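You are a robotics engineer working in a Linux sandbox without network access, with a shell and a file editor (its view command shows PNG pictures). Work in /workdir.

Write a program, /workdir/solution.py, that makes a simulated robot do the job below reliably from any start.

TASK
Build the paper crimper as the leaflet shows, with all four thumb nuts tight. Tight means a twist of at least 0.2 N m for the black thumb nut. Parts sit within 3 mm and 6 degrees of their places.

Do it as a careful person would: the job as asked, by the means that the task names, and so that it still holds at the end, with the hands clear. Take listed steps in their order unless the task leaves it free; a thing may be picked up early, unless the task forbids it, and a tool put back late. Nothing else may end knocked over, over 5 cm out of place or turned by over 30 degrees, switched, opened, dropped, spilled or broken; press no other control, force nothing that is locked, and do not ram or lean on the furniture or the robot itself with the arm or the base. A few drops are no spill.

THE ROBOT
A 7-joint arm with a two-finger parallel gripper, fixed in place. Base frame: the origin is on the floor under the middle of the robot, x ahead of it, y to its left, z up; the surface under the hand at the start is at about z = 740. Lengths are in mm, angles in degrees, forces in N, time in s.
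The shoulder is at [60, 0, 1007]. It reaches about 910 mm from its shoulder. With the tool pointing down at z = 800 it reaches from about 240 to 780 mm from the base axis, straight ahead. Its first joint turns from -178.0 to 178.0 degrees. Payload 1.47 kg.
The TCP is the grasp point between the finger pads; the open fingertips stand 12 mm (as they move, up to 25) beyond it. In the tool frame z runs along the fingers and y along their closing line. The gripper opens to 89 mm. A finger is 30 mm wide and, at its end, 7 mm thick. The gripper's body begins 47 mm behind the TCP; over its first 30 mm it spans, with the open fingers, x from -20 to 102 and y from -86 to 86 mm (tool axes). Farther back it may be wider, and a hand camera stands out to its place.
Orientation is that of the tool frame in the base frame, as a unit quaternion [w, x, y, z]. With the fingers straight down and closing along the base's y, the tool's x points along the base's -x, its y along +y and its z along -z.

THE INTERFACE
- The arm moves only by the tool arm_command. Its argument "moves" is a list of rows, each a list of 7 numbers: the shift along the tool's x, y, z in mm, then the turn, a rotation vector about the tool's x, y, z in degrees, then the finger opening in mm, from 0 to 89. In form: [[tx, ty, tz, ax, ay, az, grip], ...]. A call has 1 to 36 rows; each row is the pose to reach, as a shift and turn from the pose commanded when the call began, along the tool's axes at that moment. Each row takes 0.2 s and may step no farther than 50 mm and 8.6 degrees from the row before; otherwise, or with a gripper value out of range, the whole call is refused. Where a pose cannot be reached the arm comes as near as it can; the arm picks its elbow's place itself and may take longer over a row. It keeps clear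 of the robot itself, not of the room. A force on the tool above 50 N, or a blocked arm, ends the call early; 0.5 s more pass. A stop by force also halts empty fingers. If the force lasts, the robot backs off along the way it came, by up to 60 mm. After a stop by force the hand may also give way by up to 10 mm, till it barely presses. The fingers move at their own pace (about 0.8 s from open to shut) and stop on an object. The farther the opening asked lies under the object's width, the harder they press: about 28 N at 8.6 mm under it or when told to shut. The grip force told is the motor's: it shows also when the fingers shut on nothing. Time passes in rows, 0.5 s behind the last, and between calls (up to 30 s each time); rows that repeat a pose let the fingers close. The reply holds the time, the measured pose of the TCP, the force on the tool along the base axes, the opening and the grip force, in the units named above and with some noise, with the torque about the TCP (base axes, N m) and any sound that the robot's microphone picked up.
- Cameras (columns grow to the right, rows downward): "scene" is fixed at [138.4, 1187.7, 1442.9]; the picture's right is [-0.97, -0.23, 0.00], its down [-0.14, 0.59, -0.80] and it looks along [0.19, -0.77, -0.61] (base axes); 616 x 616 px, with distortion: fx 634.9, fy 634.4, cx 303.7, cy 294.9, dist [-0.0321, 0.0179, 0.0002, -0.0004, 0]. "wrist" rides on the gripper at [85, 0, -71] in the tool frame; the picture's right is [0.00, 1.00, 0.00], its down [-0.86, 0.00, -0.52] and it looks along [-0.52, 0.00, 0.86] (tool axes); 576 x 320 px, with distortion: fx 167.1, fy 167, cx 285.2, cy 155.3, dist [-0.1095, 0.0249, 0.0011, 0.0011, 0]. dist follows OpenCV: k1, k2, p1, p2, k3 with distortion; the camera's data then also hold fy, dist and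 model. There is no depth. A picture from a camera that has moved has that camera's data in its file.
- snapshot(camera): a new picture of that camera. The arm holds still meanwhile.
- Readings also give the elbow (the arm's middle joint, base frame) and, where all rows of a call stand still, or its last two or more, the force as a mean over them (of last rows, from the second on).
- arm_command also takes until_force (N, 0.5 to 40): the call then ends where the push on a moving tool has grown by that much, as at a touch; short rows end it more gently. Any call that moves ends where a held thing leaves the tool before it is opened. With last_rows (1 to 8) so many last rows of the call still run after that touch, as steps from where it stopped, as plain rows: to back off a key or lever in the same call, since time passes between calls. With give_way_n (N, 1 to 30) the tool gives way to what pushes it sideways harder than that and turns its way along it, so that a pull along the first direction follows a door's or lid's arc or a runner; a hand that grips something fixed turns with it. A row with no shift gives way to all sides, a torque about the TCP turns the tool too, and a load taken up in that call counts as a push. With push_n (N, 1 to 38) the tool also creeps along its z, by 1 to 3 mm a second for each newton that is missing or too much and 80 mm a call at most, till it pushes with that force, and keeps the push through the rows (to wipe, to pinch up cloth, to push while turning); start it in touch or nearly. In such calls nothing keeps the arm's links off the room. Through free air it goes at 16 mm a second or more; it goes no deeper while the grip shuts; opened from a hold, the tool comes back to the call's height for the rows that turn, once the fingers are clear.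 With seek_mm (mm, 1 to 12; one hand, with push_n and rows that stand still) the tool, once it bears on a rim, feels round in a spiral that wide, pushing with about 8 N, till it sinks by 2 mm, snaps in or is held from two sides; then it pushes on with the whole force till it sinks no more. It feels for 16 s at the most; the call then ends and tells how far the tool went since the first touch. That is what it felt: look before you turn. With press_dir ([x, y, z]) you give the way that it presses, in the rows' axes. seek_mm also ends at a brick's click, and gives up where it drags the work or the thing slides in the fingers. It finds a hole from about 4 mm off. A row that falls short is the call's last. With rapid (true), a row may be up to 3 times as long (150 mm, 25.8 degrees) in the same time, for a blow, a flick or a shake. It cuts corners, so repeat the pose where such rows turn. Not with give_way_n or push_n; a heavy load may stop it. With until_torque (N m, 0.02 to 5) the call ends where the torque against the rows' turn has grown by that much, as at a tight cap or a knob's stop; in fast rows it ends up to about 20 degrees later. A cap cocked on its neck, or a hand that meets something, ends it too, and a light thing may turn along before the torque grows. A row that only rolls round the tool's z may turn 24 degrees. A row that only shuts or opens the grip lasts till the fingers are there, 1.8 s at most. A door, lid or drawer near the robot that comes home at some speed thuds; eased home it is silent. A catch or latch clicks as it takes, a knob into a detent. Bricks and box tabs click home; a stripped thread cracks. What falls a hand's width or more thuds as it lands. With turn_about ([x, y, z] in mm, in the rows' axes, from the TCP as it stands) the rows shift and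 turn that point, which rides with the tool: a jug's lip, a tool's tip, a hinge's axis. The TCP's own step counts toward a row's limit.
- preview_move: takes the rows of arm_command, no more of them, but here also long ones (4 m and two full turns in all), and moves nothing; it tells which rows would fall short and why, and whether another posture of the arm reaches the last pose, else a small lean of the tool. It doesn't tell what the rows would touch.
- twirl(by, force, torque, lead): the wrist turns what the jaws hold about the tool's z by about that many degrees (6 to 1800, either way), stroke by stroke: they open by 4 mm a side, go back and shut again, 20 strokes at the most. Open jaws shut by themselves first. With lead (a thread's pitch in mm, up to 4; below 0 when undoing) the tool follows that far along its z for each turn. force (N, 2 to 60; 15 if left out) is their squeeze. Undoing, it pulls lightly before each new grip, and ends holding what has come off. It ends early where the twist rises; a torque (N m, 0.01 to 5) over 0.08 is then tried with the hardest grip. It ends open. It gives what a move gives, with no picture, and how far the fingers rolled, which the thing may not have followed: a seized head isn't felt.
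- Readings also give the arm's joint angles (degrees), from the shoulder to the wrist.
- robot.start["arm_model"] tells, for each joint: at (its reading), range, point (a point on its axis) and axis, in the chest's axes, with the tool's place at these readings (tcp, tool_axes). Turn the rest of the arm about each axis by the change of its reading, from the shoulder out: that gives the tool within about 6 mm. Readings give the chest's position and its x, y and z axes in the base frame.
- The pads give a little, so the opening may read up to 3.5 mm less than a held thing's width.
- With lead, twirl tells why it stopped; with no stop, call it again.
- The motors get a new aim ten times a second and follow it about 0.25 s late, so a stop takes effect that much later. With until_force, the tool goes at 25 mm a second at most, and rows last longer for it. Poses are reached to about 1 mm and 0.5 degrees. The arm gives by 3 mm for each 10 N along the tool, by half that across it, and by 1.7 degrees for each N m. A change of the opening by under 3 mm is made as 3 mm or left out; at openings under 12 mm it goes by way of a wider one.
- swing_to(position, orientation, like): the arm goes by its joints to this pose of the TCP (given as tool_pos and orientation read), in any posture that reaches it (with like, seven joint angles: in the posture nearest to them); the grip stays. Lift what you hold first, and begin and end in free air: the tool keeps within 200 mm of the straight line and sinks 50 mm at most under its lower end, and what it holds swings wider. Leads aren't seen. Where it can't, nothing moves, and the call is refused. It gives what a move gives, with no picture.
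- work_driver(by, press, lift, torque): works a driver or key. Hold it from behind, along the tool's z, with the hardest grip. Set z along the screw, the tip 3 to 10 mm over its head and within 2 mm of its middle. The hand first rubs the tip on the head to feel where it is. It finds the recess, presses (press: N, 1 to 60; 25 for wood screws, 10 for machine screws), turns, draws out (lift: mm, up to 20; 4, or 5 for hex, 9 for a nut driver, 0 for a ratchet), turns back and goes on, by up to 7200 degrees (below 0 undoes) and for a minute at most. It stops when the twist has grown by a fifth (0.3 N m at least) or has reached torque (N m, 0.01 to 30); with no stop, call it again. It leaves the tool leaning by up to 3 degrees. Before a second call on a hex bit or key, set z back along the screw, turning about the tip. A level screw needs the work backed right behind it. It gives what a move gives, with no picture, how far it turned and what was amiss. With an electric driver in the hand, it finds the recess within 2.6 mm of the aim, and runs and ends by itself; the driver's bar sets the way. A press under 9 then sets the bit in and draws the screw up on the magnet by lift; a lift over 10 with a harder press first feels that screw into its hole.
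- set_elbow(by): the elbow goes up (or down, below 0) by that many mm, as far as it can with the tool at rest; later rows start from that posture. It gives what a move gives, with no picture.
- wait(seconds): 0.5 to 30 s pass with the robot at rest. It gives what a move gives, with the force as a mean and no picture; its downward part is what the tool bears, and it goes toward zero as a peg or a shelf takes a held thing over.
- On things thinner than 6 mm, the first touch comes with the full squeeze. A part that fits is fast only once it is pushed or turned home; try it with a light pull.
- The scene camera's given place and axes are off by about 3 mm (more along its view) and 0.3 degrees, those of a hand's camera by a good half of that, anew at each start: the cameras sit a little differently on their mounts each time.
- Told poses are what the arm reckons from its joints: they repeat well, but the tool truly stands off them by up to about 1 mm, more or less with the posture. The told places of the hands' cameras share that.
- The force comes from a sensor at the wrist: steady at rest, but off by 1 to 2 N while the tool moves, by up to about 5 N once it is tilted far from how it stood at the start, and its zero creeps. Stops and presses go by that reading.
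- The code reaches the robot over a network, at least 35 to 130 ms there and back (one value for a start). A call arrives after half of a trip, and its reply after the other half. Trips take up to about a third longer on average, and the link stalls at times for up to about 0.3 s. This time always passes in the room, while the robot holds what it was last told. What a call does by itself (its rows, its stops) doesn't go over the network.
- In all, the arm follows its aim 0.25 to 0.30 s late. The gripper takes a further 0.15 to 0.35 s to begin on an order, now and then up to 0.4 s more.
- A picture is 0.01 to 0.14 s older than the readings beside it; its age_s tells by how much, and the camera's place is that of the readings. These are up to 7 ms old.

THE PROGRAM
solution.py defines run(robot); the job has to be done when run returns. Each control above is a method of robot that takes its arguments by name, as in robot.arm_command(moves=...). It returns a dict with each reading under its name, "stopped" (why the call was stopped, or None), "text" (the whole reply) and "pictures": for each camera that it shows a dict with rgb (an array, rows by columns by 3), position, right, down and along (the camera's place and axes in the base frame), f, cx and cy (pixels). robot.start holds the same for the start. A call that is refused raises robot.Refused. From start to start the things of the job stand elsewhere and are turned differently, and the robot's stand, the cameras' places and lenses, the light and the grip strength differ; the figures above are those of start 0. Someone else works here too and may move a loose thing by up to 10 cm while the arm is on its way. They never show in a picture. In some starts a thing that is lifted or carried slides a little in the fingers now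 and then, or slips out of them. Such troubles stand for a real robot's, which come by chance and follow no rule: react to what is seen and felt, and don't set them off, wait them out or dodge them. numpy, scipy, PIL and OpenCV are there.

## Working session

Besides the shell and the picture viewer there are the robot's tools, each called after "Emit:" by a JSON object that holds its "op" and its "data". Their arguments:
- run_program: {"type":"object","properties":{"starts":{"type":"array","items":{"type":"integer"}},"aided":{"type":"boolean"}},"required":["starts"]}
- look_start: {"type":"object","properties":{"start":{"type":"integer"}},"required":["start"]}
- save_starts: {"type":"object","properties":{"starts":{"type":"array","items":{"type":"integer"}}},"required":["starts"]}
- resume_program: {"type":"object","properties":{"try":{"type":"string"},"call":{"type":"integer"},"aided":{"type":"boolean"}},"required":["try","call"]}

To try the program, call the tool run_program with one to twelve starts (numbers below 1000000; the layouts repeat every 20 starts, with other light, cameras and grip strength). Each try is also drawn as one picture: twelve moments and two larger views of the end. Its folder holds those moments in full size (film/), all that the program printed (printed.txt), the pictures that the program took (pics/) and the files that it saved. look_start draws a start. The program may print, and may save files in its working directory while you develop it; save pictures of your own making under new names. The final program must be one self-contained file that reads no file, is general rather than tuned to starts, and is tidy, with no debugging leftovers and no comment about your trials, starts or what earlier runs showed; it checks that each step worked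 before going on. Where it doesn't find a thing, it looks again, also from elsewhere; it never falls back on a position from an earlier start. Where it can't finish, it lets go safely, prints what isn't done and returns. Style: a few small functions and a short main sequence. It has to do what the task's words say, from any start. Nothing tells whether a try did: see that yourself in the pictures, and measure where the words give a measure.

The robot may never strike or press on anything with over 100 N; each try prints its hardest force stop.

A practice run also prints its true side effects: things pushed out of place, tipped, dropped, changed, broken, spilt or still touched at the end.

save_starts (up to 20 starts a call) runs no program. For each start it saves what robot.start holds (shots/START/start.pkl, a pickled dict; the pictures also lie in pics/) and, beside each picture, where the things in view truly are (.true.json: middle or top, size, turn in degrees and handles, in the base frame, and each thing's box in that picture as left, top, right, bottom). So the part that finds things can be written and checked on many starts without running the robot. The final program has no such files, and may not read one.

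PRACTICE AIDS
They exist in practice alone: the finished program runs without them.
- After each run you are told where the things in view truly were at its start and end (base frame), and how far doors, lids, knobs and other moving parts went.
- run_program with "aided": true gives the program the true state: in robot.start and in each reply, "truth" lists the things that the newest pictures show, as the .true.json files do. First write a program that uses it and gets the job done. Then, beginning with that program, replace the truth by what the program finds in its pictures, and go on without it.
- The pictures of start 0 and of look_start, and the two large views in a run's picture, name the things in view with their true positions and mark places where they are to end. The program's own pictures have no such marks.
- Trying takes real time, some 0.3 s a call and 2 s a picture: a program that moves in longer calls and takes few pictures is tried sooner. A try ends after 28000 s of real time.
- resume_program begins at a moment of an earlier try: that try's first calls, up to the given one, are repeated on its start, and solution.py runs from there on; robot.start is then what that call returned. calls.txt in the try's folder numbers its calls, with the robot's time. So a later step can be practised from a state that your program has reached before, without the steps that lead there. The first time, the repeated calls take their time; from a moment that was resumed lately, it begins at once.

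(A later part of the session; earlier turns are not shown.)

```bash
cd /workdir && cat src/f_perch.py src/z_debug.py src/x_drop.py src/x_resume.py mkres.py lg.sh
```

```text
# ---------------------------------------------------------------- finding a part that fell

RNG = np.random.default_rng()


def evidence(view, bench, kind, doubtful=0.0):
    """For each pixel: 1 where a kind's paint shows that no known thing accounts for, and -1 on plate or table.
    Elsewhere it is plus or minus doubtful, by whether the paint shows."""
    masks, paints = paint_masks(view, bench.table), set(kind.shape.paints) - {None}
    known, plate = np.zeros((2, *view.covered.shape), np.uint8)
    fill(plate, view, BASE.shape.prisms[0], bench.base, 1)
    r, g, b = tints(view, apply(bench.base, circle(1, 60) * (88, 100, 0) + (0, 0, PLATE)))
    dark = masks['navy'] + masks['black'] > 0
    black = (b - r < -0.08) | (g < -0.75) | (cv2.dilate(plate, np.ones((3, 3))) == 0)
    masks.update(black=dark & black, navy=dark & ~black)
    prisms = [(prism, T) for shape, T in bench.obstacles() for prism in shape.prisms if len(prism.faces) > 60]
    for prism, T in sorted(prisms, key=lambda placed: apply(placed[1], placed[0].faces[:, :3])[:, 2].mean()):
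        fill(known, view, prism, T, prism.paint in paints | {None, 'wood' if kind is BUFFER else None})
    painted = sum(masks[paint] for paint in paints)
    sure = painted * (1 - cv2.dilate(known, np.ones((3, 3)))) - masks['navy'] - masks['table']
    return cv2.GaussianBlur(np.float32(np.where(sure, sure, doubtful * (2 * painted - masks['free']))), (0, 0), 0.8)


def suspects(view, bench, kind):
    """The spots on the table beside the base at which the view shows a patch of such evidence."""
    grid = apply(bench.table, np.mgrid[-250:400:CELL, -590:590:CELL, 10:11].T[0])
    warm = (sample(evidence(view, bench, kind), view.project(grid)) > 0.5) & bench.in_area(view, grid)
    patches = cv2.morphologyEx(np.uint8(warm), cv2.MORPH_OPEN, np.ones((4, 4)))
    _, _, stats, middles = cv2.connectedComponentsWithStats(patches)
    spots = [grid[round(y), round(x)] for (x, y), cells in zip(middles[1:], stats[1:, 4])
             if cells * CELL ** 2 > 0.15 * kind.shape.radius ** 2]
    return [spot for spot in spots if BASE.shape.distance(apply(inv(bench.base), [spot]))[0] > 0 and
            LEAFLET.distance(apply(inv(bench.leaflet), [spot]))[0] > 5 and norm((spot - SHOULDER)[:2]) < 900]


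def covered(views, maps, kind, poses):
    """How much of the maps a part covers in each of the poses. The sides of a pale part look like the table."""
    faces = kind.shape.faces[::len(kind.shape.faces) // 200 + 1]
    points, normals = (faces[:, k:k + 3] @ poses[:, :3, :3].transpose(0, 2, 1) for k in (0, 3))
    points, score = points + poses[:, None, :3, 3], 0
    if kind.paint == 'grey':
        normals = normals * (1.3 * normals[..., 2:]).clip(0.3, 1) ** 2
    for view, weights in zip(views, maps):
        rays = view.eye - points
        sizes = (normals * rays).sum(-1).clip(0) / norm(rays, axis=-1) ** 3
        score += (sample(weights, view.project(points)) * sizes).sum(1)
    return score


def guess_poses(views, maps, kind, spot):
    """Poses near each lie that cover the evidence round a spot well, climbed to from random ones where it is warm."""
    spots = np.mgrid[-135:136:5, -135:136:5, 8:ROD_TOP + 25:5].reshape(3, -1).T + (*spot[:2], TABLE)
    warmth = 1e-3
    for view, weights in zip(views, maps):
        warm = sample(cv2.GaussianBlur(np.float32(weights > 0.5), (0, 0), 2), view.project(spots).reshape(55, -1, 2))
        warmth += np.sqrt(warm.ravel().clip(0))
    for lie in (pose(turn=twist(lie)[3:]) @ inv(kind.shape.middle) for lie in kind.lies):
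        starts = RNG.choice(spots, 300, p=warmth ** 6 / (warmth ** 6).sum())
        grounds, scores = np.array([flat(*start, RNG.uniform(0, 360)) for start in starts]), np.full(300, -np.inf)
        for stride in np.geomspace(8, 0.7, 70):
            trials = grounds.copy()
            trials[:, :3, 3] += RNG.normal(0, stride, (len(trials), 3))
            turns = RNG.normal(0, stride / kind.shape.radius, (len(trials), 3)) * [0.6, 0.6, 1.2]
            trials[:, :3, :3] = Rotation.from_rotvec(turns).as_matrix() @ trials[:, :3, :3]
            tried = covered(views, maps, kind, trials @ lie) * (trials[:, 2, 2] > 0.6) * (2 + trials[:, 2, 2])
            grounds[tried > scores], scores = trials[tried > scores], np.maximum(scores, tried)
            best = np.argsort(-scores)[:max(int(0.955 * len(scores)), 24 // len(kind.lies))]
            grounds, scores = grounds[best], scores[best]
        yield from grounds @ lie


def as_perched(kind, T):
    """The part at this pose, with the lie that is nearest to it."""
    axis = np.array((0, 1, 0) if kind in ROLLERS else (0, 0, 1))
    alike = [T @ pose(turn=angle * axis) for angle in range(0, 360, 5 if kind in ROLLERS else kind.period or 5)]
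    parts = [Part(kind, U, lie, doubt=0, perched=True) for U in alike for lie in kind.lies[::-1]]
    return max(parts, key=lambda part: part.flatness)


def laid_flat(views, kind, T):
    """The ways in which a part near this pose may lie flat on the table."""
    middle, along = (T @ kind.shape.middle)[:3, 3], T[:3, np.abs(T[2, :3]).argmin()]
    for lie, yaw in itertools.product(kind.lies, range(0, 360, 90 if kind.period else 30)):
        ground = flat(*middle[:2], TABLE, heading(along) + yaw)
        if kind.period or yaw == 0 or abs(lie[2, 2]) < 0.5:
            _, U = refine(views, kind.shape, ground @ lie, (8, 8, 0.2, 0.05, 0.05, 10), ground, (8, 5, 3, 2, 1.5))
            yield Part(kind, U, lie, doubt=0)


def touches(bench, kind, T):
    return any(separation(kind.shape, T, *obstacle) < 6 for obstacle in bench.obstacles(T))


def is_possible(bench, part):
    """Whether a part can lie so: not far from its lie, borne by something, and not inside the plate or a built part."""
    points = apply(part.pose, part.kind.shape.faces[:, :3])
    lowest, solids = points[:, 2].min() - TABLE, [(BASE.shape.prisms[0], bench.base)] + bench.assembly()[1:]
    return (part.flatness > 0.5 and lowest > -4 and (lowest < 15 or touches(bench, part.kind, part.pose)) and
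            all((solid.distance(apply(inv(T), points)) < -4).mean() < 0.05 for solid, T in solids))


def evident(views, maps, kind, T):
    """The share of a part at this pose that the evidence bears out; zero if that is too little."""
    pro, told, whole = (covered(views, weights, kind, T[None])[0]
                        for weights in (maps, np.abs(maps), [view.covered for view in views]))
    return pro / whole if pro > max(0.4 * told, 0.12 * whole) else 0


def certainty(views, maps, kind, T):
    return refine(views, kind.shape, T, [0.1] * 6, T)[0] + 0.15 * evident(views, maps, kind, T)


def settle(views, shape, T):
    """The support of the pose near T that fits the edges best, and that pose."""
    for sigma in (4, 2):
        T = refine(views, shape, T, np.repeat([sigma, 2 * sigma], 3), T @ shape.middle)[1]
    return support(views, shape, T), T


def best_pose(views, maps, kind, guesses):
    """The guess that fits best, or None. While none is certain, the better ones are tipped at random and tried anew."""
    ranked = [settle(views, kind.shape, T) for T in guesses if evident(views, maps, kind, T)]
    if not ranked:
        return None
    for _ in range(100):
        ranked.sort(key=first, reverse=True)
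        if certainty(views, maps, kind, ranked[0][1]) > 0.75:
            break
        _, T = ranked[min(RNG.geometric(0.4), len(ranked)) - 1]
        pivot = pose(RNG.choice(kind.shape.edges[:, :3]))
        T = T @ pivot @ pose(RNG.normal(0, 1.5, 3), RNG.permutation([RNG.normal(0, 20), 0, 0])) @ inv(pivot)
        if evident(views, maps, kind, T):
            ranked.append(settle(views, kind.shape, T))
    return max(ranked, key=first)[1]


def find_fallen(views, bench, kind, spot):
    """The part of this kind that best explains what the views show round a spot, or None."""
    maps, hints = ([evidence(view, bench, kind, doubtful) for view in views] for doubtful in (0, 0.4))
    views, shape = [view.behind(bench.assembly()) for view in views], kind.shape
    by_seat = [bench.base @ bench.seat @ flat(*shift, 2, yaw) for *shift, _ in circle(3, 3) for yaw in (-3, 0, 3)]
    best = best_pose(views, maps, kind, [*guess_poses(views, hints, kind, spot), *by_seat])
    if best is None:
        return None
    parts = [as_perched(kind, best)]
    if kind not in ROLLERS:
        rolled = [best @ shape.middle @ pose(turn=(angle, 0, 0)) @ inv(shape.middle) for angle in (90, 180, 270)]
        parts += [*(as_perched(kind, settle(views, shape, T)[1]) for T in rolled), *laid_flat(views, kind, best)]
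    trust = 0.8 if touches(bench, kind, best) else 0.4
    part = max((p for p in parts if is_possible(bench, p) and evident(views, maps, kind, p.pose)), default=None,
               key=lambda p: support(views, shape, p.pose) * (trust if p.perched else 1) * p.flatness ** 0.5)
    return part if part and certainty(views, maps, kind, part.pose) > 0.65 else None


def inspect(arm, bench, kind, spot):
    """Looks for a part at a spot from four sides: from close by where there is room for that."""
    low = within_reach(pose(spot) @ DOWN, TABLE + 130)
    room = norm((low - bench.base)[:2, 3]) > 215 and LEAFLET.distance(apply(inv(bench.leaflet), [low[:3, 3]]))[0] > 100
    if norm((spot - bench.base[:3, 3])[:2]) < 1:
        views = measure_base(arm, bench)
    else:
        views = orbit(arm, spot, 10, 90 if room and kind is not BRIDGE else HIGH - TABLE)
    return find_fallen(views, bench, kind, spot)


def recover(arm, bench, kind, round_):
    """Looks for a part that is astray: under the hand, on the base, then all over the table. Returns if it is found."""
    tried = []
    for view in itertools.chain([look_round(arm)], survey(arm, bench, round_)):
        here, middle = arm.pose[:3, 3], bench.base[:3, 3]
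        spots = [(norm((spot - here)[:2]), spot) for spot in suspects(view, bench, kind)]
        for _, spot in sorted(spots + [(norm((middle - here)[:2]) - 90, middle)], key=first):
            if all(norm((spot - other)[:2]) > 60 for other in tried):
                tried.append(spot)
                part = inspect(arm, bench, kind, spot)
                if part:
                    bench.note(part)
                    return True
    return False




# ---------------------------------------------------------------- DEBUG LAYER (not in the final program)
import pickle, time, builtins
np.set_printoptions(precision=2, suppress=True, linewidth=200)
_LOG = open('log.txt', 'w'); _S = {'n': 0, 'clock': 0, 'depth': 0}; _FITS = []
def log(*a):
    builtins.print(f"[{_S['n']} {_S['clock']:.0f}s]", *a, file=_LOG, flush=True)
def print(*a): log('P', *a); builtins.print(*a)
class _Robot:
    def __init__(s, r): s.r = r; s.start = r.start; s.Refused = r.Refused
    def __getattr__(s, name):
        def call(**kw):
            t0 = time.time(); out = getattr(s.r, name)(**kw); _S['t_' + name] = _S.get('t_' + name, 0) + time.time() - t0; _S['n'] += 1; _S['clock'] = out.get('clock', _S['clock'])
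            if out.get('truth'): _S['truth'] = out['truth']['things'] if isinstance(out['truth'], dict) else out['truth']
            if 'tool_pos' in out:
                extra = [l for l in out['text'].split('\n') if l.split(':')[0] not in ('clock','tool_pos','orientation','force','moment','finger_gap','grip_force','joint angles','elbow','chest position','chest axes','mean force',"joints allow a turn about the tool's z of")]
                log('  .', name[:5], len(kw.get('moves', [])), out['tool_pos'], 'F', out['force'], 'M%.2f' % out['moment'][2], 'g', out['finger_gap'], out['grip_force'], 'j', [round(j) for j in out['joint angles']], ' '.join(extra).replace("the commanded pose now lies on the row's line, as far along as the tool got",'')[:400])
                _S['last'] = out
            elif name == 'snapshot' and kw['camera'] == 'wrist' and 'last' in _S:
                o = _S['last']; w, x, y, z = o['orientation']
                _S.setdefault('mounts', []).append(twist(inv(pose(o['tool_pos'], Rotation.from_quat([x, y, z, w]).as_rotvec(degrees=True)) @ MOUNT) @ camera_pose(out['pictures']['wrist'])))
            return out
        return call
def _lie(p): return '' if p.lie is None else (f'@{p.lie[2,3]:.0f}' * int(p.lie[2,3] != 25) if p.kind in ROLLERS else 'OVER' if p.lie[2,2] < -.5 else 'SIDE' if abs(p.lie[2,1]) > .5 else 'END' if abs(p.lie[2,0]) > .5 else '')
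def _fmt(v):
    if isinstance(v, np.ndarray) and v.ndim == 1: return f'({v[0]:.0f},{v[1]:.0f})' if len(v) == 3 else ''
    if isinstance(v, np.ndarray) and v.shape == (4, 4): return f"({v[0,3]:.1f},{v[1,3]:.1f},{v[2,3]:.1f} y{heading(v[:3,0]):.1f} t{np.degrees(np.arccos(min(1,abs(v[2,2])))):.1f})"
    if isinstance(v, Kind): return v.name
    if isinstance(v, Part): return v.kind.name + _fmt(v.pose) + _lie(v) + '^' * v.perched
    if isinstance(v, Grip): return f"{v.kind.name}{_fmt(v.tool)} w{v.width} l{v.cost:.0f} o{v.opening} {'BUILD TURN MOVE'.split()[v.use]}"
    if isinstance(v, (list, tuple)): return '[' + ' '.join(map(_fmt, v)) + ']'
    if isinstance(v, (float, np.floating)): return f'{v:.2f}'
    if isinstance(v, (Arm, Bench, View, Shape)): return ''
    return str(v)
def _wrap(f):
    def g(*a, **k):
        log('>', f.__name__, *[_fmt(x) for x in a]); out = f(*a, **k); log('<', f.__name__, _fmt(out), a[0].bias[:2].round(1) if f.__name__ == 'insert' else ''); return out
    return g
for _n in 'recover inspect suspects find_fallen measure_base choose_grip find_base calibrate find_leaflet build pick set_aside insert screw scan_table lower has_slid is_seated base_has_moved look_round free_spot'.split():
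    if _n in globals(): globals()[_n] = _wrap(globals()[_n])
_scan = Bench.scan
def _scan2(self, view, *a, **k):
    t = time.time(); out = _scan(self, view, *a, **k); log('  scan', ' '.join(f"{p.kind.name.split()[0][:3]}{p.kind.name[-3:]}({p.pose[0,3]:.0f},{p.pose[1,3]:.0f}){_lie(p)}{'?'*int(p.doubt>1000)}" for p in out), f'{time.time()-t:.1f}s'); return out
Bench.scan = _scan2
def _wrapfit(fn):
    def g(view, shape, T, sigma, frame=None, *more):
        _S['depth'] += 1; q, U = fn(view, shape, T, sigma, frame, *more); _S['depth'] -= 1
        if _S['depth']: return q, U
        F = T if frame is None else frame
        if isinstance(view, list):
            if len(view) > 1: return q, U
            view = view[0]
        name = next((x.name for x in KINDS + [BASE] if x.shape is shape), '?')
        log('  fit', name, fn.__name__[:3], _fmt(U), twist(inv(F) @ U @ inv(T) @ F).round(1), f'q={q:.2f}')
        _FITS.append(dict(n=_S['n'], name=name, camera=view.camera, T0=T, T=U, frame=frame, q=q, sigma=sigma, tool=view.blockers[0][1] if view.blockers else None, gap=_S['last']['finger_gap'])); return q, U
    return g
refine = _wrapfit(refine); locate = _wrapfit(locate)
_ff = find_fallen
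def find_fallen(views, bench, kind, spot):
    p = _ff(views, bench, kind, spot); mid = kind.shape.faces[:, :3].mean(0)
    tr = [(t['centre'], t.get('tilt')) for t in _S.get('truth') or [] if t['name'] == kind.name and norm(np.array(t['centre'][:2]) - spot[:2]) < 170 and all(norm(apply(bench.base @ b.pose if b in bench.built else b.pose, b.kind.shape.faces[:, :3].mean(0)) - t['centre']) > 12 for b in bench.built + bench.loose)]
    log('P FIND', 'base' if norm(spot - bench.base[:3, 3]) < 5 else spot[:2].round().astype(int).tolist(), p and f"{apply(p.pose, mid).round().astype(int).tolist()}{_lie(p)}{'^' * p.perched}t{np.degrees(np.arccos(np.clip(p.pose[2, 2], -1, 1))):.0f}", *(['true', *[f'{np.round(c).astype(int).tolist()}t{t}' for c, t in tr]] if tr else []))
    pickle.dump((bench.base, bench.leaflet, [(KINDS.index(b.kind), b.pose) for b in bench.built], [(KINDS.index(b.kind), b.pose) for b in bench.loose], tr, bench.table, [(KINDS.index(k), T) for k, T in bench.rests.items()], spot), open(f"perch{_S['n']}.pkl", 'wb'))
    return p
_run = run
def run(robot):
    t = time.time()
    try: _run(_Robot(robot))
    except Exception as e:
        import traceback; log(traceback.format_exc()); builtins.print('EXC', repr(e))
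    finally:
        log('mount', np.mean(_S.get('mounts', [0]), axis=0), np.std(_S.get('mounts', [0]), axis=0), {k: round(v) for k, v in _S.items() if k[:2] == 't_'}, 'real', round(time.time() - t)); pickle.dump(_FITS, open('fits.pkl', 'wb'))

# DEV: let parts fall on purpose, and stop before the screwing
_rng = np.random.default_rng(); _DROPS = set(_rng.choice(16, 7, replace=False, p=np.r_[[1.] * 10, [.6] * 4, 1.3, 1.7] / 15.4).tolist()); log('P drops', sorted(_DROPS))
_insert = insert
def insert(arm, bench, grip):
    n = len(bench.built)
    if n not in _DROPS or not holding(arm, grip): return _insert(arm, bench, grip)
    _DROPS.discard(n)
    hanging = arm.pose[2, 3] - apply(arm.pose @ inv(grip.tool), grip.kind.shape.edges[:, :3])[:, 2].min()
    end = facing(bench.base @ bench.seat, grip) @ grip.tool; h = OVER_RODS + 15 + hanging
    path = [within_reach(T, h) for T in line(within_reach(arm.aim, h), within_reach(end, h), 35)]
    back = min(int(_rng.choice([0, 1, 2, 3, 4, 6, 8, 30])), len(path) - 1)
    if not arm.follow(line(arm.aim, within_reach(arm.aim, h), 25)): return False
    if back == 0:
        arm.follow(path); arm.move(pose(np.r_[_rng.normal(0, 2, 2), 0]) @ arm.aim); arm.set_grip(grip.width + 8)
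    else:
        k = len(path) - back - 1
        if k and not arm.follow(path[:k]): return False
        arm.grip = grip.width + 8; arm.follow(path[k:k + 4] + [path[min(k + 3, len(path) - 1)]])
    arm.set_grip(grip.width - 10); log('P DROP', n, grip.kind.name, back)
    return False
def screw(arm, home):
    release(arm, next(grips(NUT, np.eye(4))), 40); raise Trouble('DEV END')
_build = build
def build(arm, bench, kind):
    if not _DROPS or max(_DROPS) < len(bench.built): raise Trouble('DEV END')
    return _build(arm, bench, kind)
def print(*a): log('P', *a); builtins.print(str(a[0])[:60])

def _run(robot):
    arm = Arm(robot); arm.mount = np.array([[-0.002203, -0.856042, -0.516902, 84.691893], [0.999997, -0.002518, -9.3e-05, 0.040482], [-0.001222, -0.5169, 0.856045, -72.904327], [0.0, 0.0, 0.0, 1.0]]); arm.grip = arm.gap
    bench = Bench(np.array([[0.999998, 0.001914, 0.0, 580.033112], [-0.001914, 0.999998, 0.0, 99.68024], [0.0, 0.0, 1.0, 740.294541], [0.0, 0.0, 0.0, 1.0]]), np.array([[0.999605, 0.02809, 0.0, 747.860563], [-0.02809, 0.999605, 0.0, 9.358889], [0.0, 0.0, 1.0, 740.294541], [0.0, 0.0, 0.0, 1.0]])); bench.base = np.array([[0.999998, 0.001945, -4.2e-05, 580.139357], [-0.001945, 0.999998, 0.000174, 99.820621], [4.3e-05, -0.000174, 1.0, 740.292175], [0.0, 0.0, 0.0, 1.0]])
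    bench.built = [Part(KINDS[k], T) for k, T in [(6,np.array([[1.0, 0.0, 0.0, 0.0], [-0.0, 1.0, 0.0, -68.0], [0.0, 0.0, 1.0, 14.0], [0.0, 0.0, 0.0, 1.0]])),(6,np.array([[-1.0, -0.0, 0.0, 0.0], [0.0, -1.0, 0.0, 68.0], [0.0, 0.0, 1.0, 14.0], [0.0, 0.0, 0.0, 1.0]])),(1,np.array([[1.0, 0.0, 0.0, 0.0], [-0.0, 1.0, 0.0, -0.0], [0.0, 0.0, 1.0, 40.0], [0.0, 0.0, 0.0, 1.0]])),(4,np.array([[1.0, 0.0, 0.0, 0.0], [-0.0, 1.0, 0.0, -68.0], [0.0, 0.0, 1.0, 40.0], [0.0, 0.0, 0.0, 1.0]])),(4,np.array([[1.0, -0.0, 0.0, 0.0], [0.0, 1.0, -0.0, 68.0], [-0.0, 0.0, 1.0, 40.0], [0.0, 0.0, 0.0, 1.0]])),(2,np.array([[1.0, -0.0, 0.0, -0.0], [0.0, 1.0, -0.0, -0.0], [-0.0, 0.0, 1.0, 71.0], [0.0, 0.0, 0.0, 1.0]])),(5,np.array([[1.0, -0.0, 0.0, 0.0], [0.0, 1.0, -0.0, -68.0], [-0.0, 0.0, 1.0, 71.0], [0.0, 0.0, 0.0, 1.0]])),(5,np.array([[1.0, 0.0, 0.0, 0.0], [0.0, 1.0, 0.0, 68.0], [-0.0, 0.0, 1.0, 71.0], [0.0, 0.0, 0.0, 1.0]])),(3,np.array([[-1.0, -0.0, 0.0, 55.0], [0.0, -1.0, 0.0, -0.0], [0.0, 0.0, 1.0, 14.0], [0.0, 0.0, 0.0, 1.0]])),(3,np.array([[1.0, -0.0, -0.0, -55.0], [0.0, 1.0, 0.0, -0.0], [0.0, 0.0, 1.0, 14.0], [0.0, 0.0, 0.0, 1.0]])),(8,np.array([[0.707107, 0.707107, -0.0, -26.0], [-0.707107, 0.707107, 0.0, -68.0], [-0.0, 0.0, 1.0, 99.0], [0.0, 0.0, 0.0, 1.0]])),(8,np.array([[0.866025, -0.5, -0.0, 26.0], [0.5, 0.866025, 0.0, -68.0], [0.0, 0.0, 1.0, 99.0], [0.0, 0.0, 0.0, 1.0]])),(8,np.array([[0.707107, 0.707107, -0.0, -26.0], [-0.707107, 0.707107, 0.0, 68.0], [-0.0, 0.0, 1.0, 99.0], [0.0, 0.0, 0.0, 1.0]])),(8,np.array([[0.866025, 0.5, -0.0, 26.0], [-0.5, 0.866025, 0.0, 68.0], [-0.0, 0.0, 1.0, 99.0], [0.0, 0.0, 0.0, 1.0]]))]]
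    bench.loose = [Part(KINDS[k], T, KINDS[k].lies[0]) for k, T in [(6,np.array([[1.0, 0.0, 0.0, 663.449115], [0.0, 1.0, 0.0, -549.131323], [0.0, 0.0, 1.0, 740.3], [0.0, 0.0, 0.0, 1.0]])),(8,np.array([[1.0, 0.0, 0.0, 465.185683], [0.0, 1.0, 0.0, 224.902128], [0.0, 0.0, 1.0, 740.3], [0.0, 0.0, 0.0, 1.0]])),(7,np.array([[1.0, 0.0, 0.0, 692.665041], [0.0, 1.0, 0.0, 748.991711], [0.0, 0.0, 1.0, 740.3], [0.0, 0.0, 0.0, 1.0]])),(2,np.array([[1.0, 0.0, 0.0, 447.882712], [0.0, 1.0, 0.0, 154.341834], [0.0, 0.0, 1.0, 765.3], [0.0, 0.0, 0.0, 1.0]])),(7,np.array([[0.994665, 0.103155, 0.0, 716.242283], [-0.103155, 0.994665, -0.0, 371.182535], [-0.0, 0.0, 1.0, 740.29996], [0.0, 0.0, 0.0, 1.0]])),(7,np.array([[1.0, 0.00027, -0.0, 454.087754], [-0.00027, 1.0, 0.0, -40.67074], [0.0, -0.0, 1.0, 740.299974], [0.0, 0.0, 0.0, 1.0]])),(7,np.array([[1.0, 0.000754, 0.0, 474.9008], [-0.000754, 1.0, -0.0, -114.243672], [-0.0, 0.0, 1.0, 740.299979], [0.0, 0.0, 0.0, 1.0]])),(7,np.array([[0.994706, -0.102761, 0.0, 384.867987], [0.102761, 0.994706, -0.0, 311.292427], [-0.0, 0.0, 1.0, 740.299969], [0.0, 0.0, 0.0, 1.0]]))]]
    bench.rests = {KINDS[k]: T for k, T in [(1,np.array([[0.999997, 0.002362, 0.0, 634.631218], [-0.002362, 0.999997, -1e-06, -151.920392], [-0.0, 1e-06, 1.0, 765.300033], [0.0, 0.0, 0.0, 1.0]])),(2,np.array([[0.999979, 0.006432, 0.0, 636.158529], [-0.006432, 0.999979, 1e-06, 350.049622], [-0.0, -1e-06, 1.0, 765.299948], [0.0, 0.0, 0.0, 1.0]]))]}
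    kind = STEPS[len(bench.built)][0]; bench.fallen.add(kind)
    try: build(arm, bench, kind); print('built')
    except Trouble as t: print(t)
    withdraw(arm)
"""mkres.py RUN_startN perchCall [extra]: dev layer that restores the bench for resume_program"""
from hz import *
r,n=sys.argv[1:3]; d=pickle.load(open(f'runs/{r}/perch{n}.pkl','rb')); f=fits(r)[0]; mount=inv(f['tool'])@f['camera']
L=lambda T:f'np.array({np.round(T,6).tolist()})'
open('src/x_resume.py','w').write(f'''
def _run(robot):
    arm = Arm(robot); arm.mount = {L(mount)}; arm.grip = arm.gap
    bench = Bench({L(d[5])}, {L(d[1])}); bench.base = {L(d[0])}
    bench.built = [Part(KINDS[k], T) for k, T in [{",".join(f"({k},{L(T)})" for k,T in d[2])}]]
    bench.loose = [Part(KINDS[k], T, KINDS[k].lies[0]) for k, T in [{",".join(f"({k},{L(T)})" for k,T in d[3])}]]
    bench.rests = {{KINDS[k]: T for k, T in [{",".join(f"({k},{L(T)})" for k,T in d[6])}]}}
    kind = STEPS[len(bench.built)][0]; bench.fallen.add(kind)
    try: build(arm, bench, kind); print('built')
    except Trouble as t: print(t)
    withdraw(arm)
''')
#!/bin/bash
# usage: lg.sh RUN [from-call] [to-call] [all]  : compact log
d=/workdir/runs/$1; [ -d $d ] || d=$(ls -d /workdir/runs/$1*| head -1)
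awk -v a=${2:-0} -v b=${3:-99999} '{n=substr($1,2)+0; if (($0 !~ /^\[/ && b==99999 && $0 !~ /^ *[~^]/) || (n>=a && n<=b)) print}' $d/log.txt | if [ -n "$4" ]; then cat; else grep -v '   \. \|  scan\|  fit\|> build\|< build\|base off'; fi | sed 's/the commanded pose now lies on the row.s line, as far along as the tool got//; s/the force on the tool changed by as much as was asked/touch/; s/  */ /g; s/ side block//g' | cut -c1-${W:-230}
```

```bash
cd /workdir && for s in 61 62 79; do python3 sm.py 028 | grep "028_start$s" | rev | cut -c1-1500 | rev; echo; done
```

```text
bash: rev: command not found
bash: rev: command not found
bash: rev: command not found
bash: rev: command not found
bash: rev: command not found
bash: rev: command not found
```

```bash
cd /workdir && for s in 61 62 79; do python3 sm.py 028 | grep "028_start$s" | tail -c 1300; echo; done
```

```text
ND [459,104] [456,101,747]t0 true [457,100,747]t180> | 692:yelb !705:heard: thud! <706 DROP 13 yellow buffer 4> rec <723 FIND base None> <736 FIND [503,42] [501,41,749]SIDEt90 true [501,41,748]t90> SIDE MISS@749 rec <766 FIND [503,44] [501,42,749]SIDEt90 true [502,42,748]t90> SIDE MISS@779 rec <796 FIND [503,46] [502,44,749]SIDEt90 true [502,44,748]t90> SIDE MISS@809 rec <826 FIND [503,48] [502,46,749]SIDEt90 true [502,46,748]t90> SIDE MISS@839 rec <856 FIND [503,50] [502,48,749]SIDEt90 true [502,47,748]t90> SIDE MISS@869 rec <886 FIND [503,52] [502,49,749]SIDEt90 true [502,49,748]t90> SIDE MISS@900 rec <916 FIND [503,52] [502,50,749]SIDEt90 true [502,50,748]t90> SIDE MISS@929 rec <946 FIND [503,54] [502,52,749]SIDEt90 true [502,52,748]t90> SIDE MISS@960 rec <978 FIND [503,56] [502,53,749]SIDEt90 true [502,53,748]t90> SIDE MISS@992 rec <1009 FIND [503,58] [502,55,749]SIDEt90 true [502,55,748]t90> SIDE MISS@1023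 rec <1039 FIND [503,58] [502,57,749]SIDEt90 true [502,57,748]t90> SIDE MISS@1053 rec <1070 FIND [503,58] [502,56,749]SIDEt90 true [502,56,748]t90> SIDE MISS@1084 rec <1101 FIND [503,60] [502,58,749]SIDEt90 true [502,57,748]t90> SIDE MISS@1115 rec <1133 FIND [503,62] [501,59,749]SIDEt90 true [502,59,748]t90> SIDE MISS@1147 <1147 Stopped: a yellow buffer could not be built>

90,330,780]t22> | 266:whib MOVE44@276 aside c3 | 310:whib | 329:plar !342:heard: thud! <343 DROP 5 plain roller 4> rec <360 FIND base [370,293,768]@16^t11 true [369,292,766]t112> @16 | 378:teab !390:heard: thud! <391 DROP 6 teal side block 7> rec <408 FIND base [356,273,759]^t11 true [357,273,759]t12> MOVE0@418 aside SLID@422['[ 1.2 0.1 0 0 1.8 0 ] q=0.54', '[ 0.6 0.1 3. 0 -1.1 0.1] q=0.76'] rec <443 FIND [181,501] [180,500,755]t0 true [180,500,754]t0> | 461:teab | 481:feeb LEFT@491 rec <507 FIND [303,410] [297,411,762]t0 true [297,411,762]t0> <522 DROP 8 feed block 4> rec <538 FIND base [638,424,764]OVERt180> OVER MOVE19@548 aside rec <572 FIND [633,113] [640,109,764]OVERt180 true [640,110,762]t180> OVER TURN55@583 aside rec <607 FIND [632,100] [639,110,766]SIDEt90 true [639,110,766]t90> SIDE TURN55@617 aside !618:out of reach, approached as far as the arm can: row 13 (row 13: joint 6 at its end (1 is at the shou! !619:out of reach, approached as far as the arm can: row 2 (row 2: the arm is stretched; short by 2.0 mm ! !620:out of reach, approached as far as the arm can: row 2 (row 2: the arm is stretched; short by 2.0 mm ! <620 Stopped: the way with the feed block is blo> !624:out of reach, approached as far as the arm can: row 11 (row 11: joint 6 at its end (1 is at the shou!

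> | 735:feeb MOVE0@746 aside LEFT@764 rec <781 FIND [627,278] [630,272,762]t0 true [631,272,762]t0> | 799:feeb MOVE33@809 aside rec <833 FIND [530,-420] [531,-425,762]t0 true [531,-425,762]t0> <847 DROP 9 feed block 2> rec <865 FIND base [446,-47,775]ENDt90> END MISS@878 rec <895 FIND [442,-58] [444,-47,775]ENDt90 true [444,-47,775]t90> END MISS@908 rec <926 FIND [442,-58] [444,-47,775]ENDt90 true [443,-47,775]t90> END MISS@939 rec <957 FIND [440,-56] [442,-46,775]ENDt90 true [442,-46,775]t90> END MISS@970 rec <988 FIND [438,-56] [440,-46,775]ENDt90 true [440,-46,775]t90> END MISS@1002 rec <1018 FIND [436,-54] [439,-45,775]ENDt90 true [439,-45,775]t90> END MISS@1031 rec <1047 FIND [436,-54] [437,-44,775]ENDt90 true [437,-44,775]t90> END MISS@1060 rec <1076 FIND [434,-54] [436,-44,775]ENDt90 true [436,-43,775]t90> END MISS@1089 rec <1105 FIND [432,-54] [435,-43,775]ENDt90 true [435,-43,775]t90> END MISS@1118 rec <1134 FIND [430,-52] [434,-43,775]ENDt90 true [433,-42,775]t90> END MISS@1147 rec <1163 FIND [430,-52] [432,-42,775]ENDt90 true [432,-42,775]t90> END MISS@1176 rec <1192 FIND [428,-52] [430,-41,775]ENDt90 true [430,-41,775]t90> END MISS@1205 rec <1221 FIND [426,-52] [429,-41,775]ENDt90 true [429,-41,775]t90> END MISS@1234 <1234 Stopped: a feed block could not be built in>
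```

```bash
cd /workdir && W=260 ./lg.sh 028_start61 736 752 all | grep -v suspects; echo ------; W=260 ./lg.sh 028_start79 865 880 all| grep -v suspects; echo -----; W=420 ./lg.sh 028_start62 607 624 all | grep -v 'suspects\|choose_grip'
```

```text
[736 1397s] > find_fallen [ ] yellow buffer (503,42)
[736 1397s] < find_fallen yellow buffer(494.2,42.7,749.3 y78.4 t90.0)SIDE 
[736 1397s] P FIND [503, 42] [501, 41, 749]SIDEt90 true [501, 41, 748]t90
[736 1397s] < inspect yellow buffer(494.2,42.7,749.3 y78.4 t90.0)SIDE 
[736 1397s] < recover True 
[736 1397s] > pick yellow buffer(494.2,42.7,749.3 y78.4 t90.0)SIDE
[736 1397s] > choose_grip yellow buffer(494.2,42.7,749.3 y78.4 t90.0)SIDE
[736 1397s] < choose_grip yellow buffer(-0.0,20.6,-6.7 y90.0 t35.0) w18 l55 o30 TURN 
[737 1410s] . arm_c 23 [487.4, 43.9, 917.1] F [0.3, 0.5, 1.1] M0.00 g 29.6 0.0 j [3, -18, 4, 154, -127, 17, 140] 
[738 1411s] . arm_c 5 [487.8, 44.8, 831.7] F [0.3, 0.5, 0.9] M-0.02 g 29.6 0.0 j [8, -2, 3, 154, -143, 31, 161] 
[739 1411s] fit black thumb nut loc (678.8,162.4,740.3 y6.0 t0.0) [ 2.7 1.7 -0. -0. 0. 6. ] q=0.99
[739 1411s] scan 0.2s
[739 1411s] fit yellow buffer loc (494.6,43.5,749.3 y78.2 t90.0) [ 0.8 -0.2 0. -0. 0. -0.3] q=0.77
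[739 1411s] > choose_grip yellow buffer(494.6,43.5,749.3 y78.2 t90.0)SIDE
[739 1411s] < choose_grip yellow buffer(-0.0,20.6,-6.7 y90.0 t35.0) w18 l55 o30 TURN 
[740 1413s] . arm_c 3 [488.5, 45.1, 799.9] F [0.2, 0.4, 1.3] M0.00 g 29.6 0.1 j [9, 5, 4, 154, -146, 37, 166] 
[741 1413s] fit yellow buffer loc (494.2,44.1,749.3 y77.7 t90.0) [ 0.4 0.5 0. -0. 0. -0.5] q=0.67
[742 1414s] . arm_c 2 [487.4, 45.3, 793.8] F [0.3, 0.4, 1.3] M-0.01 g 29.6 0.2 j [9, 7, 4, 154, -146, 38, 166] 
[743 1416s] . arm_c 6 [487.7, 45.3, 770.3] F [0.3, 0.1, 1.6] M0.03 g 29.6 0.0 j [9, 12, 4, 153, -147, 42, 169] 
[744 1418s] . arm_c 2 [487.7, 45.3, 770.3] F [0.4, 0.2, 1.4] M0.02 g 13.9 17.6 j [9, 12, 4, 153, -147, 42, 169] 
[745 1420s] . arm_c 2 [487.7, 45.3, 770.3] F [0.5, 0.2, 1.4] M0.01 g 29.6 0.0 j [9, 12, 4, 153, -147, 42, 169] 
[745 1420s] > look_round 
[746 1421s] . arm_c 3 [487.2, 45.2, 800.0] F [0.2, 0.4, 1.2] M-0.01 g 29.6 0.0 j [9, 5, 4, 154, -144, 37, 165] 
[747 1423s] . arm_c 8 [487.8, 45.6, 944.7] F [0.3, 0.1, 1.2] M0.02 g 29.6 0.0 j [1, -22, 4, 155, -114, 15, 126] 
[748 1425s] . arm_c 2 [488.0, 45.7, 944.8] F [0.4, 0.0, 1.0] M0.03 g 88.7 0.0 j [1, -22, 4, 155, -114, 15, 126] 
[749 1425s] < look_round 
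[749 1425s] fit black thumb nut loc (678.6,162.8,740.3 y0.0 t0.0) [ 2.3 1.9 -0. -0. 0. 0. ] q=1.00
[749 1425s] scan 0.3s
[749 1425s] < pick None 
[749 1425s] > recover yellow buffer 3
[749 1425s] > look_round 
[750 1426s] . arm_c 3 [488.0, 46.0, 975.4] F [0.3, 0.3, 1.2] M-0.01 g 88.7 0.1 j [-2, -27, 5, 155, -100, 12, 112] 
[751 1427s] . arm_c 1 [488.1, 46.0, 975.7] F [0.1, 0.1, 1.3] M0.02 g 88.7 0.0 j [-2, -27, 5, 155, -100, 12, 112] 
[752 1428s] . arm_c 2 [488.1, 46.0, 975.6] F [0.2, 0.2, 1.3] M0.01 g 88.7 0.2 j [-2, -27, 5, 155, -100, 12, 112] 
------
[865 1578s] > base_has_moved 
[865 1578s] fit base loc (580.1,-199.6,740.3 y-0.0 t0.0) [ 0. 0.3 0. -0. -0. -0. ] q=0.90
[865 1578s] < base_has_moved False 
[865 1578s] < measure_base [ ] 
[865 1578s] > find_fallen [ ] feed block (580,-200)
[865 1578s] < find_fallen feed block(466.2,-55.5,775.2 y98.3 t90.0)END 
[865 1578s] P FIND base [446, -47, 775]ENDt90
[865 1578s] < inspect feed block(466.2,-55.5,775.2 y98.3 t90.0)END 
[865 1578s] < recover True 
[865 1578s] > pick feed block(466.2,-55.5,775.2 y98.3 t90.0)END
[865 1578s] > choose_grip feed block(466.2,-55.5,775.2 y98.3 t90.0)END
[865 1578s] < choose_grip feed block(-17.3,0.0,22.5 y-90.0 t90.0) w45 l0 o57 MOVE 
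[866 1604s] . arm_c 29 [445.7, -46.6, 916.6] F [0.1, -0.8, 0.9] M0.02 g 56.7 0.1 j [-10, -12, 4, 139, 1, 53, -75] 
[867 1604s] . arm_c 1 [445.5, -47.3, 899.4] F [0.2, -0.4, 1.0] M0.02 g 56.7 0.0 j [-10, -10, 3, 140, 1, 50, -76] 
[868 1604s] fit crimper bridge loc (412.8,-199.9,740.3 y0.2 t0.0) [ 2.1 3. -0. 0. -0. 0.2] q=0.86
[868 1604s] fit black thumb nut loc (441.3,78.4,740.3 y-0.1 t0.0) [-1.6 1.4 -0. -0. -0. -0.1] q=1.00
[868 1604s] fit yellow buffer loc (388.1,-86.3,740.3 y6.9 t0.0) [-1.1 -1.3 -0. 0. 0. 6.9] q=0.92
[868 1604s] fit yellow buffer loc (448.1,31.9,740.3 y-0.3 t0.0) [-15.1 -7.1 -0. -0. -0. -0.3] q=1.00
[868 1604s] scan blanut(441,78) yelfer(448,32) yelfer(388,-86) 0.9s
[868 1604s] fit feed block loc (466.1,-56.5,775.2 y97.3 t90.0) [-0.4 0.8 -0. 0. 0. -0.4] q=0.69
[868 1604s] > choose_grip feed block(466.1,-56.5,775.2 y97.3 t90.0)END
[868 1604s] < choose_grip feed block(-17.3,0.0,22.5 y-90.0 t90.0) w45 l0 o57 MOVE 
[869 1608s] . arm_c 7 [445.9, -47.7, 822.6] F [0.3, -0.7, 0.8] M0.03 g 56.7 0.0 j [-10, -1, 3, 145, 0, 36, -75] 
[870 1608s] fit feed block loc (466.5,-56.6,775.2 y98.8 t90.0) [-0.4 0.2 -0. 0. -0. 0.6] q=0.69
[871 1609s] . arm_c 2 [445.5, -47.7, 816.3] F [0.2, -0.1, 1.1] M0.03 g 56.7 0.1 j [-10, 0, 3, 145, 0, 35, -75] 
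[872 1611s] . arm_c 6 [445.4, -48.4, 792.6] F [0.2, -0.3, 1.1] M0.02 g 56.7 0.1 j [-10, 4, 3, 146, 0, 30, -75] 
[873 1613s] . arm_c 2 [445.4, -48.4, 792.6] F [0.1, -0.5, 1.1] M0.03 g 40.9 22.1 j [-10, 4, 3, 146, 0, 30, -75] 
[874 1615s] . arm_c 2 [445.4, -48.4, 792.6] F [0.2, -0.4, 1.1] M0.02 g 56.4 0.0 j [-10, 4, 3, 146, 0, 30, -75] 
[874 1615s] > look_round 
[875 1616s] . arm_c 3 [445.3, -47.9, 822.4] F [0.0, -0.3, 0.5] M0.02 g 56.4 0.0 j [-10, -1, 3, 145, 0, 36, -75] 
[876 1618s] . arm_c 7 [445.8, -48.4, 945.9] F [0.4, -0.6, 1.0] M0.01 g 56.4 0.0 j [-14, -14, 6, 135, 2, 59, -77] 
[877 1619s] . arm_c 2 [445.7, -48.6, 945.1] F [0.1, -0.5, 0.9] M0.02 g 88.3 0.1 j [-14, -14, 6, 136, 2, 58, -77] 
[878 1619s] < look_round 
[878 1619s] fit crimper bridge loc (412.6,-199.9,740.3 y0.1 t0.0) [ 0.8 2.9 -0. 0. -0. 0.1] q=0.84
[878 1619s] fit black thumb nut loc (441.5,78.6,740.3 y0.1 t0.0) [-0.4 1.5 -0. -0. -0. 0.1] q=1.00
[878 1619s] fit black thumb nut loc (450.5,-349.4,740.3 y-0.0 t0.0) [ 0.5 -4.5 0. 0. -0. -0. ] q=0.89
[878 1619s] fit yellow buffer loc (387.9,-86.0,740.3 y-6.9 t0.0) [-2.3 -3.1 -0. -0. 0. -6.9] q=0.99
[878 1619s] fit yellow buffer loc (465.0,41.1,740.3 y-6.9 t0.0) [ 0.8 2. -0. 0. 0. -6.9] q=0.55
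[878 1619s] scan blanut(442,79) yelfer(465,41) 1.6s
[878 1619s] < pick None 
[878 1619s] > recover feed block 4
[878 1619s] > look_round 
[879 1622s] . arm_c 3 [445.4, -48.8, 975.1] F [0.1, -0.3, 0.3] M0.02 g 88.3 0.0 j [-14, -16, 6, 132, 2, 64, -77] 
[880 1622s] . arm_c 1 [445.8, -48.8, 975.1] F [0.1, -0.3, 0.5] M0.02 g 88.3 0.2 j [-14, -16, 6, 132, 2, 64, -77] 
-----
[607 1255s] > find_fallen [ ] feed block (632,100)
[607 1255s] < find_fallen feed block(650.2,129.1,766.4 y-30.4 t90.0)SIDE 
[607 1255s] P FIND [632, 100] [639, 110, 766]SIDEt90 true [639, 110, 766]t90
[607 1255s] < inspect feed block(650.2,129.1,766.4 y-30.4 t90.0)SIDE 
[607 1255s] < recover True 
[607 1255s] > pick feed block(650.2,129.1,766.4 y-30.4 t90.0)SIDE
[608 1292s] . arm_c 31 [630.9, 96.5, 880.6] F [0.3, -0.9, 0.5] M0.10 g 81.5 0.0 j [-4, 43, -14, 96, -98, -61, 49] 
[609 1293s] . arm_c 1 [631.2, 96.6, 881.0] F [0.2, -0.9, 0.4] M0.08 g 81.5 0.0 j [-4, 43, -14, 96, -97, -61, 49] 
[610 1293s] fit yellow buffer loc (325.5,168.0,740.3 y-0.1 t0.0) [-0.8 -0.5 -0. 0. -0. -0.1] q=0.89
[610 1293s] scan 0.9s
[610 1293s] fit feed block loc (648.8,127.8,766.4 y-30.4 t90.0) [-0.6 -1.8 0. 0. -0. 0.1] q=0.42
[611 1296s] . arm_c 7 [629.8, 95.5, 803.8] F [0.4, -0.6, 0.4] M0.08 g 81.5 0.1 j [-7, 53, -11, 96, -92, -60, 39] 
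[612 1296s] fit feed block loc (649.5,127.8,766.4 y-30.4 t90.0) [ 0.6 0.3 0. -0. 0. -0.1] q=0.49
[613 1298s] . arm_c 2 [630.4, 94.9, 796.8] F [0.5, -0.7, 0.2] M0.10 g 81.5 0.0 j [-7, 54, -11, 96, -92, -59, 38] 
[614 1299s] . arm_c 6 [630.3, 94.9, 773.0] F [0.4, -0.5, 0.5] M0.07 g 81.5 0.0 j [-7, 57, -10, 95, -90, -59, 35] 
[615 1301s] . arm_c 2 [630.3, 94.8, 772.9] F [0.2, -0.7, 0.4] M0.08 g 70.0 27.2 j [-7, 57, -10, 95, -90, -59, 35] 
[616 1301s] fit feed block ref (649.3,127.6,767.1 y-30.4 t89.9) [ 0.4 0.3 0.1 0. 0. -0. ] q=0.52
[617 1303s] . arm_c 5 [630.0, 95.0, 808.1] F [0.2, -0.7, -0.7] M0.07 g 70.0 27.0 j [-6, 52, -11, 97, -92, -59, 39] 
[617 1303s] < pick feed block(-0.3,6.2,38.5 y90.0 t35.1) w70 l55 o82 TURN 
[617 1303s] > set_aside feed block(-0.3,6.2,38.5 y90.0 t35.1) w70 l55 o82 TURN
[617 1303s] > free_spot feed block(-0.3,6.2,38.5 y90.0 t35.1) w70 l55 o82 TURN (630.0,95.0,808.1 y59.7 t55.0)
[617 1303s] < free_spot feed block(639.4,109.2,740.3 y-30.0 t0.0) 
[618 1307s] . arm_c 18 [631.7, 103.5, 934.6] F [0.0, -0.6, -0.7] M-0.01 g 70.0 27.2 j [13, 65, -42, 26, -132, -89, 117] out of reach, approached as far as the arm can: row 13 (row 13: joint 6 at its end (1 is at the shoulder); short by 2.0 mm and 9.0 degrees)
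[619 1308s] . arm_c 7 [631.7, 103.4, 934.4] F [0.1, -0.4, -0.7] M-0.01 g 70.0 27.1 j [13, 65, -42, 26, -132, -89, 117] out of reach, approached as far as the arm can: row 2 (row 2: the arm is stretched; short by 2.0 mm and 8.0 degrees)
[620 1309s] . arm_c 7 [631.7, 103.4, 934.4] F [0.0, -0.4, -0.7] M-0.01 g 70.0 26.7 j [13, 65, -42, 26, -132, -89, 117] out of reach, approached as far as the arm can: row 2 (row 2: the arm is stretched; short by 2.0 mm and 8.0 degrees)
[620 1309s] P Stopped: the way with the feed block is blocked. Not done: feed block, feed block, yellow buffer, yellow buffer, yellow buffer, yellow buffer, crimper bridge, black thumb nut, black thumb nut, black thumb nut, black thumb nut, last check of the nuts.
[621 1317s] . arm_c 36 [631.8, 104.1, 791.2] F [-0.1, -0.5, -0.6] M0.00 g 70.0 26.8 j [20, 64, -38, 56, -132, -66, 103] 
[622 1318s] . arm_c 9 [632.2, 104.2, 791.1] F [-0.2, -0.5, 0.3] M-0.01 g 70.0 27.7 j [20, 64, -38, 56, -132, -66, 104] stopped in row 2: touch; 
[623 1320s] . arm_c 2 [631.4, 104.3, 791.0] F [0.1, -0.2, 0.1] M0.00 g 79.2 0.1 j [21, 64, -38, 57, -132, -66, 103] 
[624 1323s] . arm_c 13 [629.2, 102.7, 943.9] F [-0.3, -0.4, -0.2] M-0.01 g 79.2 0.0 j [19, 67, -66, 32, -112, -94, 111] out of reach, approached as far as the arm can: row 11 (row 11: joint 6 at its end (1 is at the shoulder); short by 7.0 mm and 0.0 degrees)
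[624 1323s] mount [-0.12 0.28 -0.13 0.01 -0.01 -0.06] [0.3 0.28 0.25 0.08 0.07 0.05] {'t_snapshot': 90, 't_arm_command': 918, 't_swing_to': 22} real 2084
```

```bash
cd /workdir && cat src/c_models.py
```

```text
# ---------------------------------------------------------------- the kit and the hand

TABLE = 740.3
PLATE = 14.0
ROD_TOP = 131.5
RODS = [(x, y) for y in (-68, 68) for x in (-26, 26)]
ALONG_Y = pose(turn=(-90, 0, 0))
SIDE, END, OVER = (90, 0, 0), (0, 90, 0), (180, 0, 0)


def side_block(height, paint, notch_below, notch_above):
    below, above = 5.2 * notch_below, height - 5.2 * notch_above
    half = [(37, 0), (37, height), *[(5.7, height)] * notch_above, (3, above), (3, below), *[(5.7, 0)] * notch_below]
    ends = [Prism(half, -11, 11, place=flat(0, 0, 0, yaw) @ pose(turn=SIDE), paint=paint) for yaw in (0, 180)]
    holes = [hole(3.7, z, x) for z in (-0.14, height) for x in (-26, 26)]
    return Shape(*ends, box(-3, 3, -11, 11, below, above, paint=paint), *holes)


def roller(*knob):
    return Shape(cylinder(15, -55, 55, place=ALONG_Y, paint='grey'), cylinder(5, -82, 82, place=ALONG_Y), *knob)


@dataclass(frozen=True, eq=False)
class Kind:
    """A kind of part: its widths across y and x, how high the fingertips take it, the turn about z after
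    which it looks the same (0 if it is round), and the turns in which it may come to lie when it falls."""
    name: str
    shape: Shape
    widths: tuple
    tip: float
    period: float
    tumbles: tuple = ()

    @property
    def paint(self):
        return self.shape.prisms[0].paint

    def lies(self):
        """Its poses over the table; the first is the one in which it is laid out (a roller in its rest)."""
        if self in ROLLERS:
            return [pose((0, 0, height)) for height in (25, 16)]
        return [np.eye(4)] + [lying(self.shape, pose(turn=turn)) for turn in self.tumbles]


def lying(shape, turned):
    """The pose in which a shape, so turned, lies on the plane z = 0 with its middle over the origin."""
    points = apply(turned, shape.edges[:, :3])
    return pose(-(points.min(0) + points.max(0) * [1, 1, 0]) / [2, 2, 1]) @ turned


BLACK = Kind('black side block', side_block(26, 'black', False, True), (22, 74), 17, 180, (SIDE, END, OVER))
WHITE = Kind('white side block', side_block(31, 'grey', True, True), (22, 74), 22, 180, (SIDE, END))
TEAL = Kind('teal side block', side_block(28, 'teal', True, False), (22, 74), 19, 180, (SIDE, END, OVER))
KNOB = Kind('knob roller', roller(cylinder(18.3, -103, -89, place=ALONG_Y, paint='red')), (None, 30), -8, 360)
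PLAIN = Kind('plain roller', roller(), (None, 30), -8, 180)
FEED = Kind('feed block',
            Shape(box(-35, 35, -22, 22, 0, 40, paint='wood'), box(-35, 35, 22, 26, 0, 45, paint='wood'),
                  box(-35, 35, -26, -22, 0, 45, paint='wood')),
            (52, 70), 22, 180, (SIDE, END, OVER))
BUFFER = Kind('yellow buffer', Shape(cylinder(9, 0, 14, paint='yellow'), hole(3.6, 14), hole(3.6, -0.14)),
              (18, 18), 3, 0, (SIDE,))
BRIDGE = Kind('crimper bridge',
              Shape(box(-13, 13, -57, 57, 0, 8, paint='grey'), box(-37, 37, 57, 79, 0, 9, paint='grey'),
                    box(-37, 37, -79, -57, 0, 9, paint='grey'), *[hole(3.9, 9, *rod) for rod in RODS]),
              (None, 26), 2, 180, (SIDE,))
NUT = Kind('black thumb nut',
           Shape(cylinder(12.25, 4, 15, paint='black'), cylinder(7, 0, 4), hole(3, 15), hole(3, -0.14)),
           (24.5, 24.5), 4, 0, (SIDE, OVER))
BASE = Kind('base',
            Shape(box(-95, 95, -110, 110, 0, 11.6, paint='navy'),
                  *[cylinder(2.9, 11.6, ROD_TOP - 1, *rod) for rod in RODS]),
            (), 0, 180)
KINDS = [BRIDGE, KNOB, PLAIN, FEED, WHITE, TEAL, BLACK, NUT, BUFFER]
ROLLERS = (KNOB, PLAIN)

REST = Shape(box(-17, 17, -76, 76, -25, -20, paint='wood'), box(-17, 17, 62, 76, -20, 2, paint='wood'),
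             box(-17, 17, -76, -62, -20, 2, paint='wood'))
LEAFLET = Shape(Prism([(0, -3), (265, 180), (0, 250)], -215, 215, place=pose(turn=-120 * unit(np.ones(3)))))
STEPS = ([(BLACK, (0, y, PLATE)) for y in (-68, 68)] + [(KNOB, (0, 0, PLATE + 26))] +
         [(WHITE, (0, y, PLATE + 26)) for y in (-68, 68)] + [(PLAIN, (0, 0, PLATE + 57))] +
         [(TEAL, (0, y, PLATE + 57)) for y in (-68, 68)] + [(FEED, (x, 0, PLATE)) for x in (55, -55)] +
         [(BUFFER, (*rod, PLATE + 85)) for rod in RODS] + [(BRIDGE, (0, 0, PLATE + 99))] +
         [(NUT, (*rod, PLATE + 108)) for rod in RODS])

SHOULDER = np.array([60.0, 0.0, 1007.0])
MOUNT = pose((85.1, 0.2, -70.3), (0, -31.15, 0)) @ pose(turn=(0, 0, 90))
DOWN = pose(turn=(180, 0, 0))


def fingertip(gap):
    """How far the fingertips stand beyond the TCP."""
    return np.sqrt(55 ** 2 - (gap / 2 - 9) ** 2) - 30


@functools.lru_cache
def hand(gap, pad=0.0, whole=True):
    """The gripper at this opening, in the tool frame, grown by pad; the whole includes the camera and the wrist."""
    tip, inner = fingertip(gap), gap / 2
    spans = [(-28, 28, -52, 52, -150, -47), (-54, -28, -17, 17, -117, -81)]
    spans += [(74, 110, -13, 13, -100, -65), (-55, 55, -55, 55, -300, -150)] * whole
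    for side in (1, -1):
        for half, thick, z0, z1 in [(15, 7, tip - 10, tip), (15, 14, tip - 42, tip - 10), (15, 22, -60, tip - 42),
                                    (7, 42 + (89 - gap) / 7, -75, tip - 55)]:
            spans.append((-half, half, *sorted([side * inner, side * (inner + thick)]), z0, z1))
    return Shape(*[box(*(np.array(span) + pad * np.array([-1, 1] * 3))) for span in spans])
```

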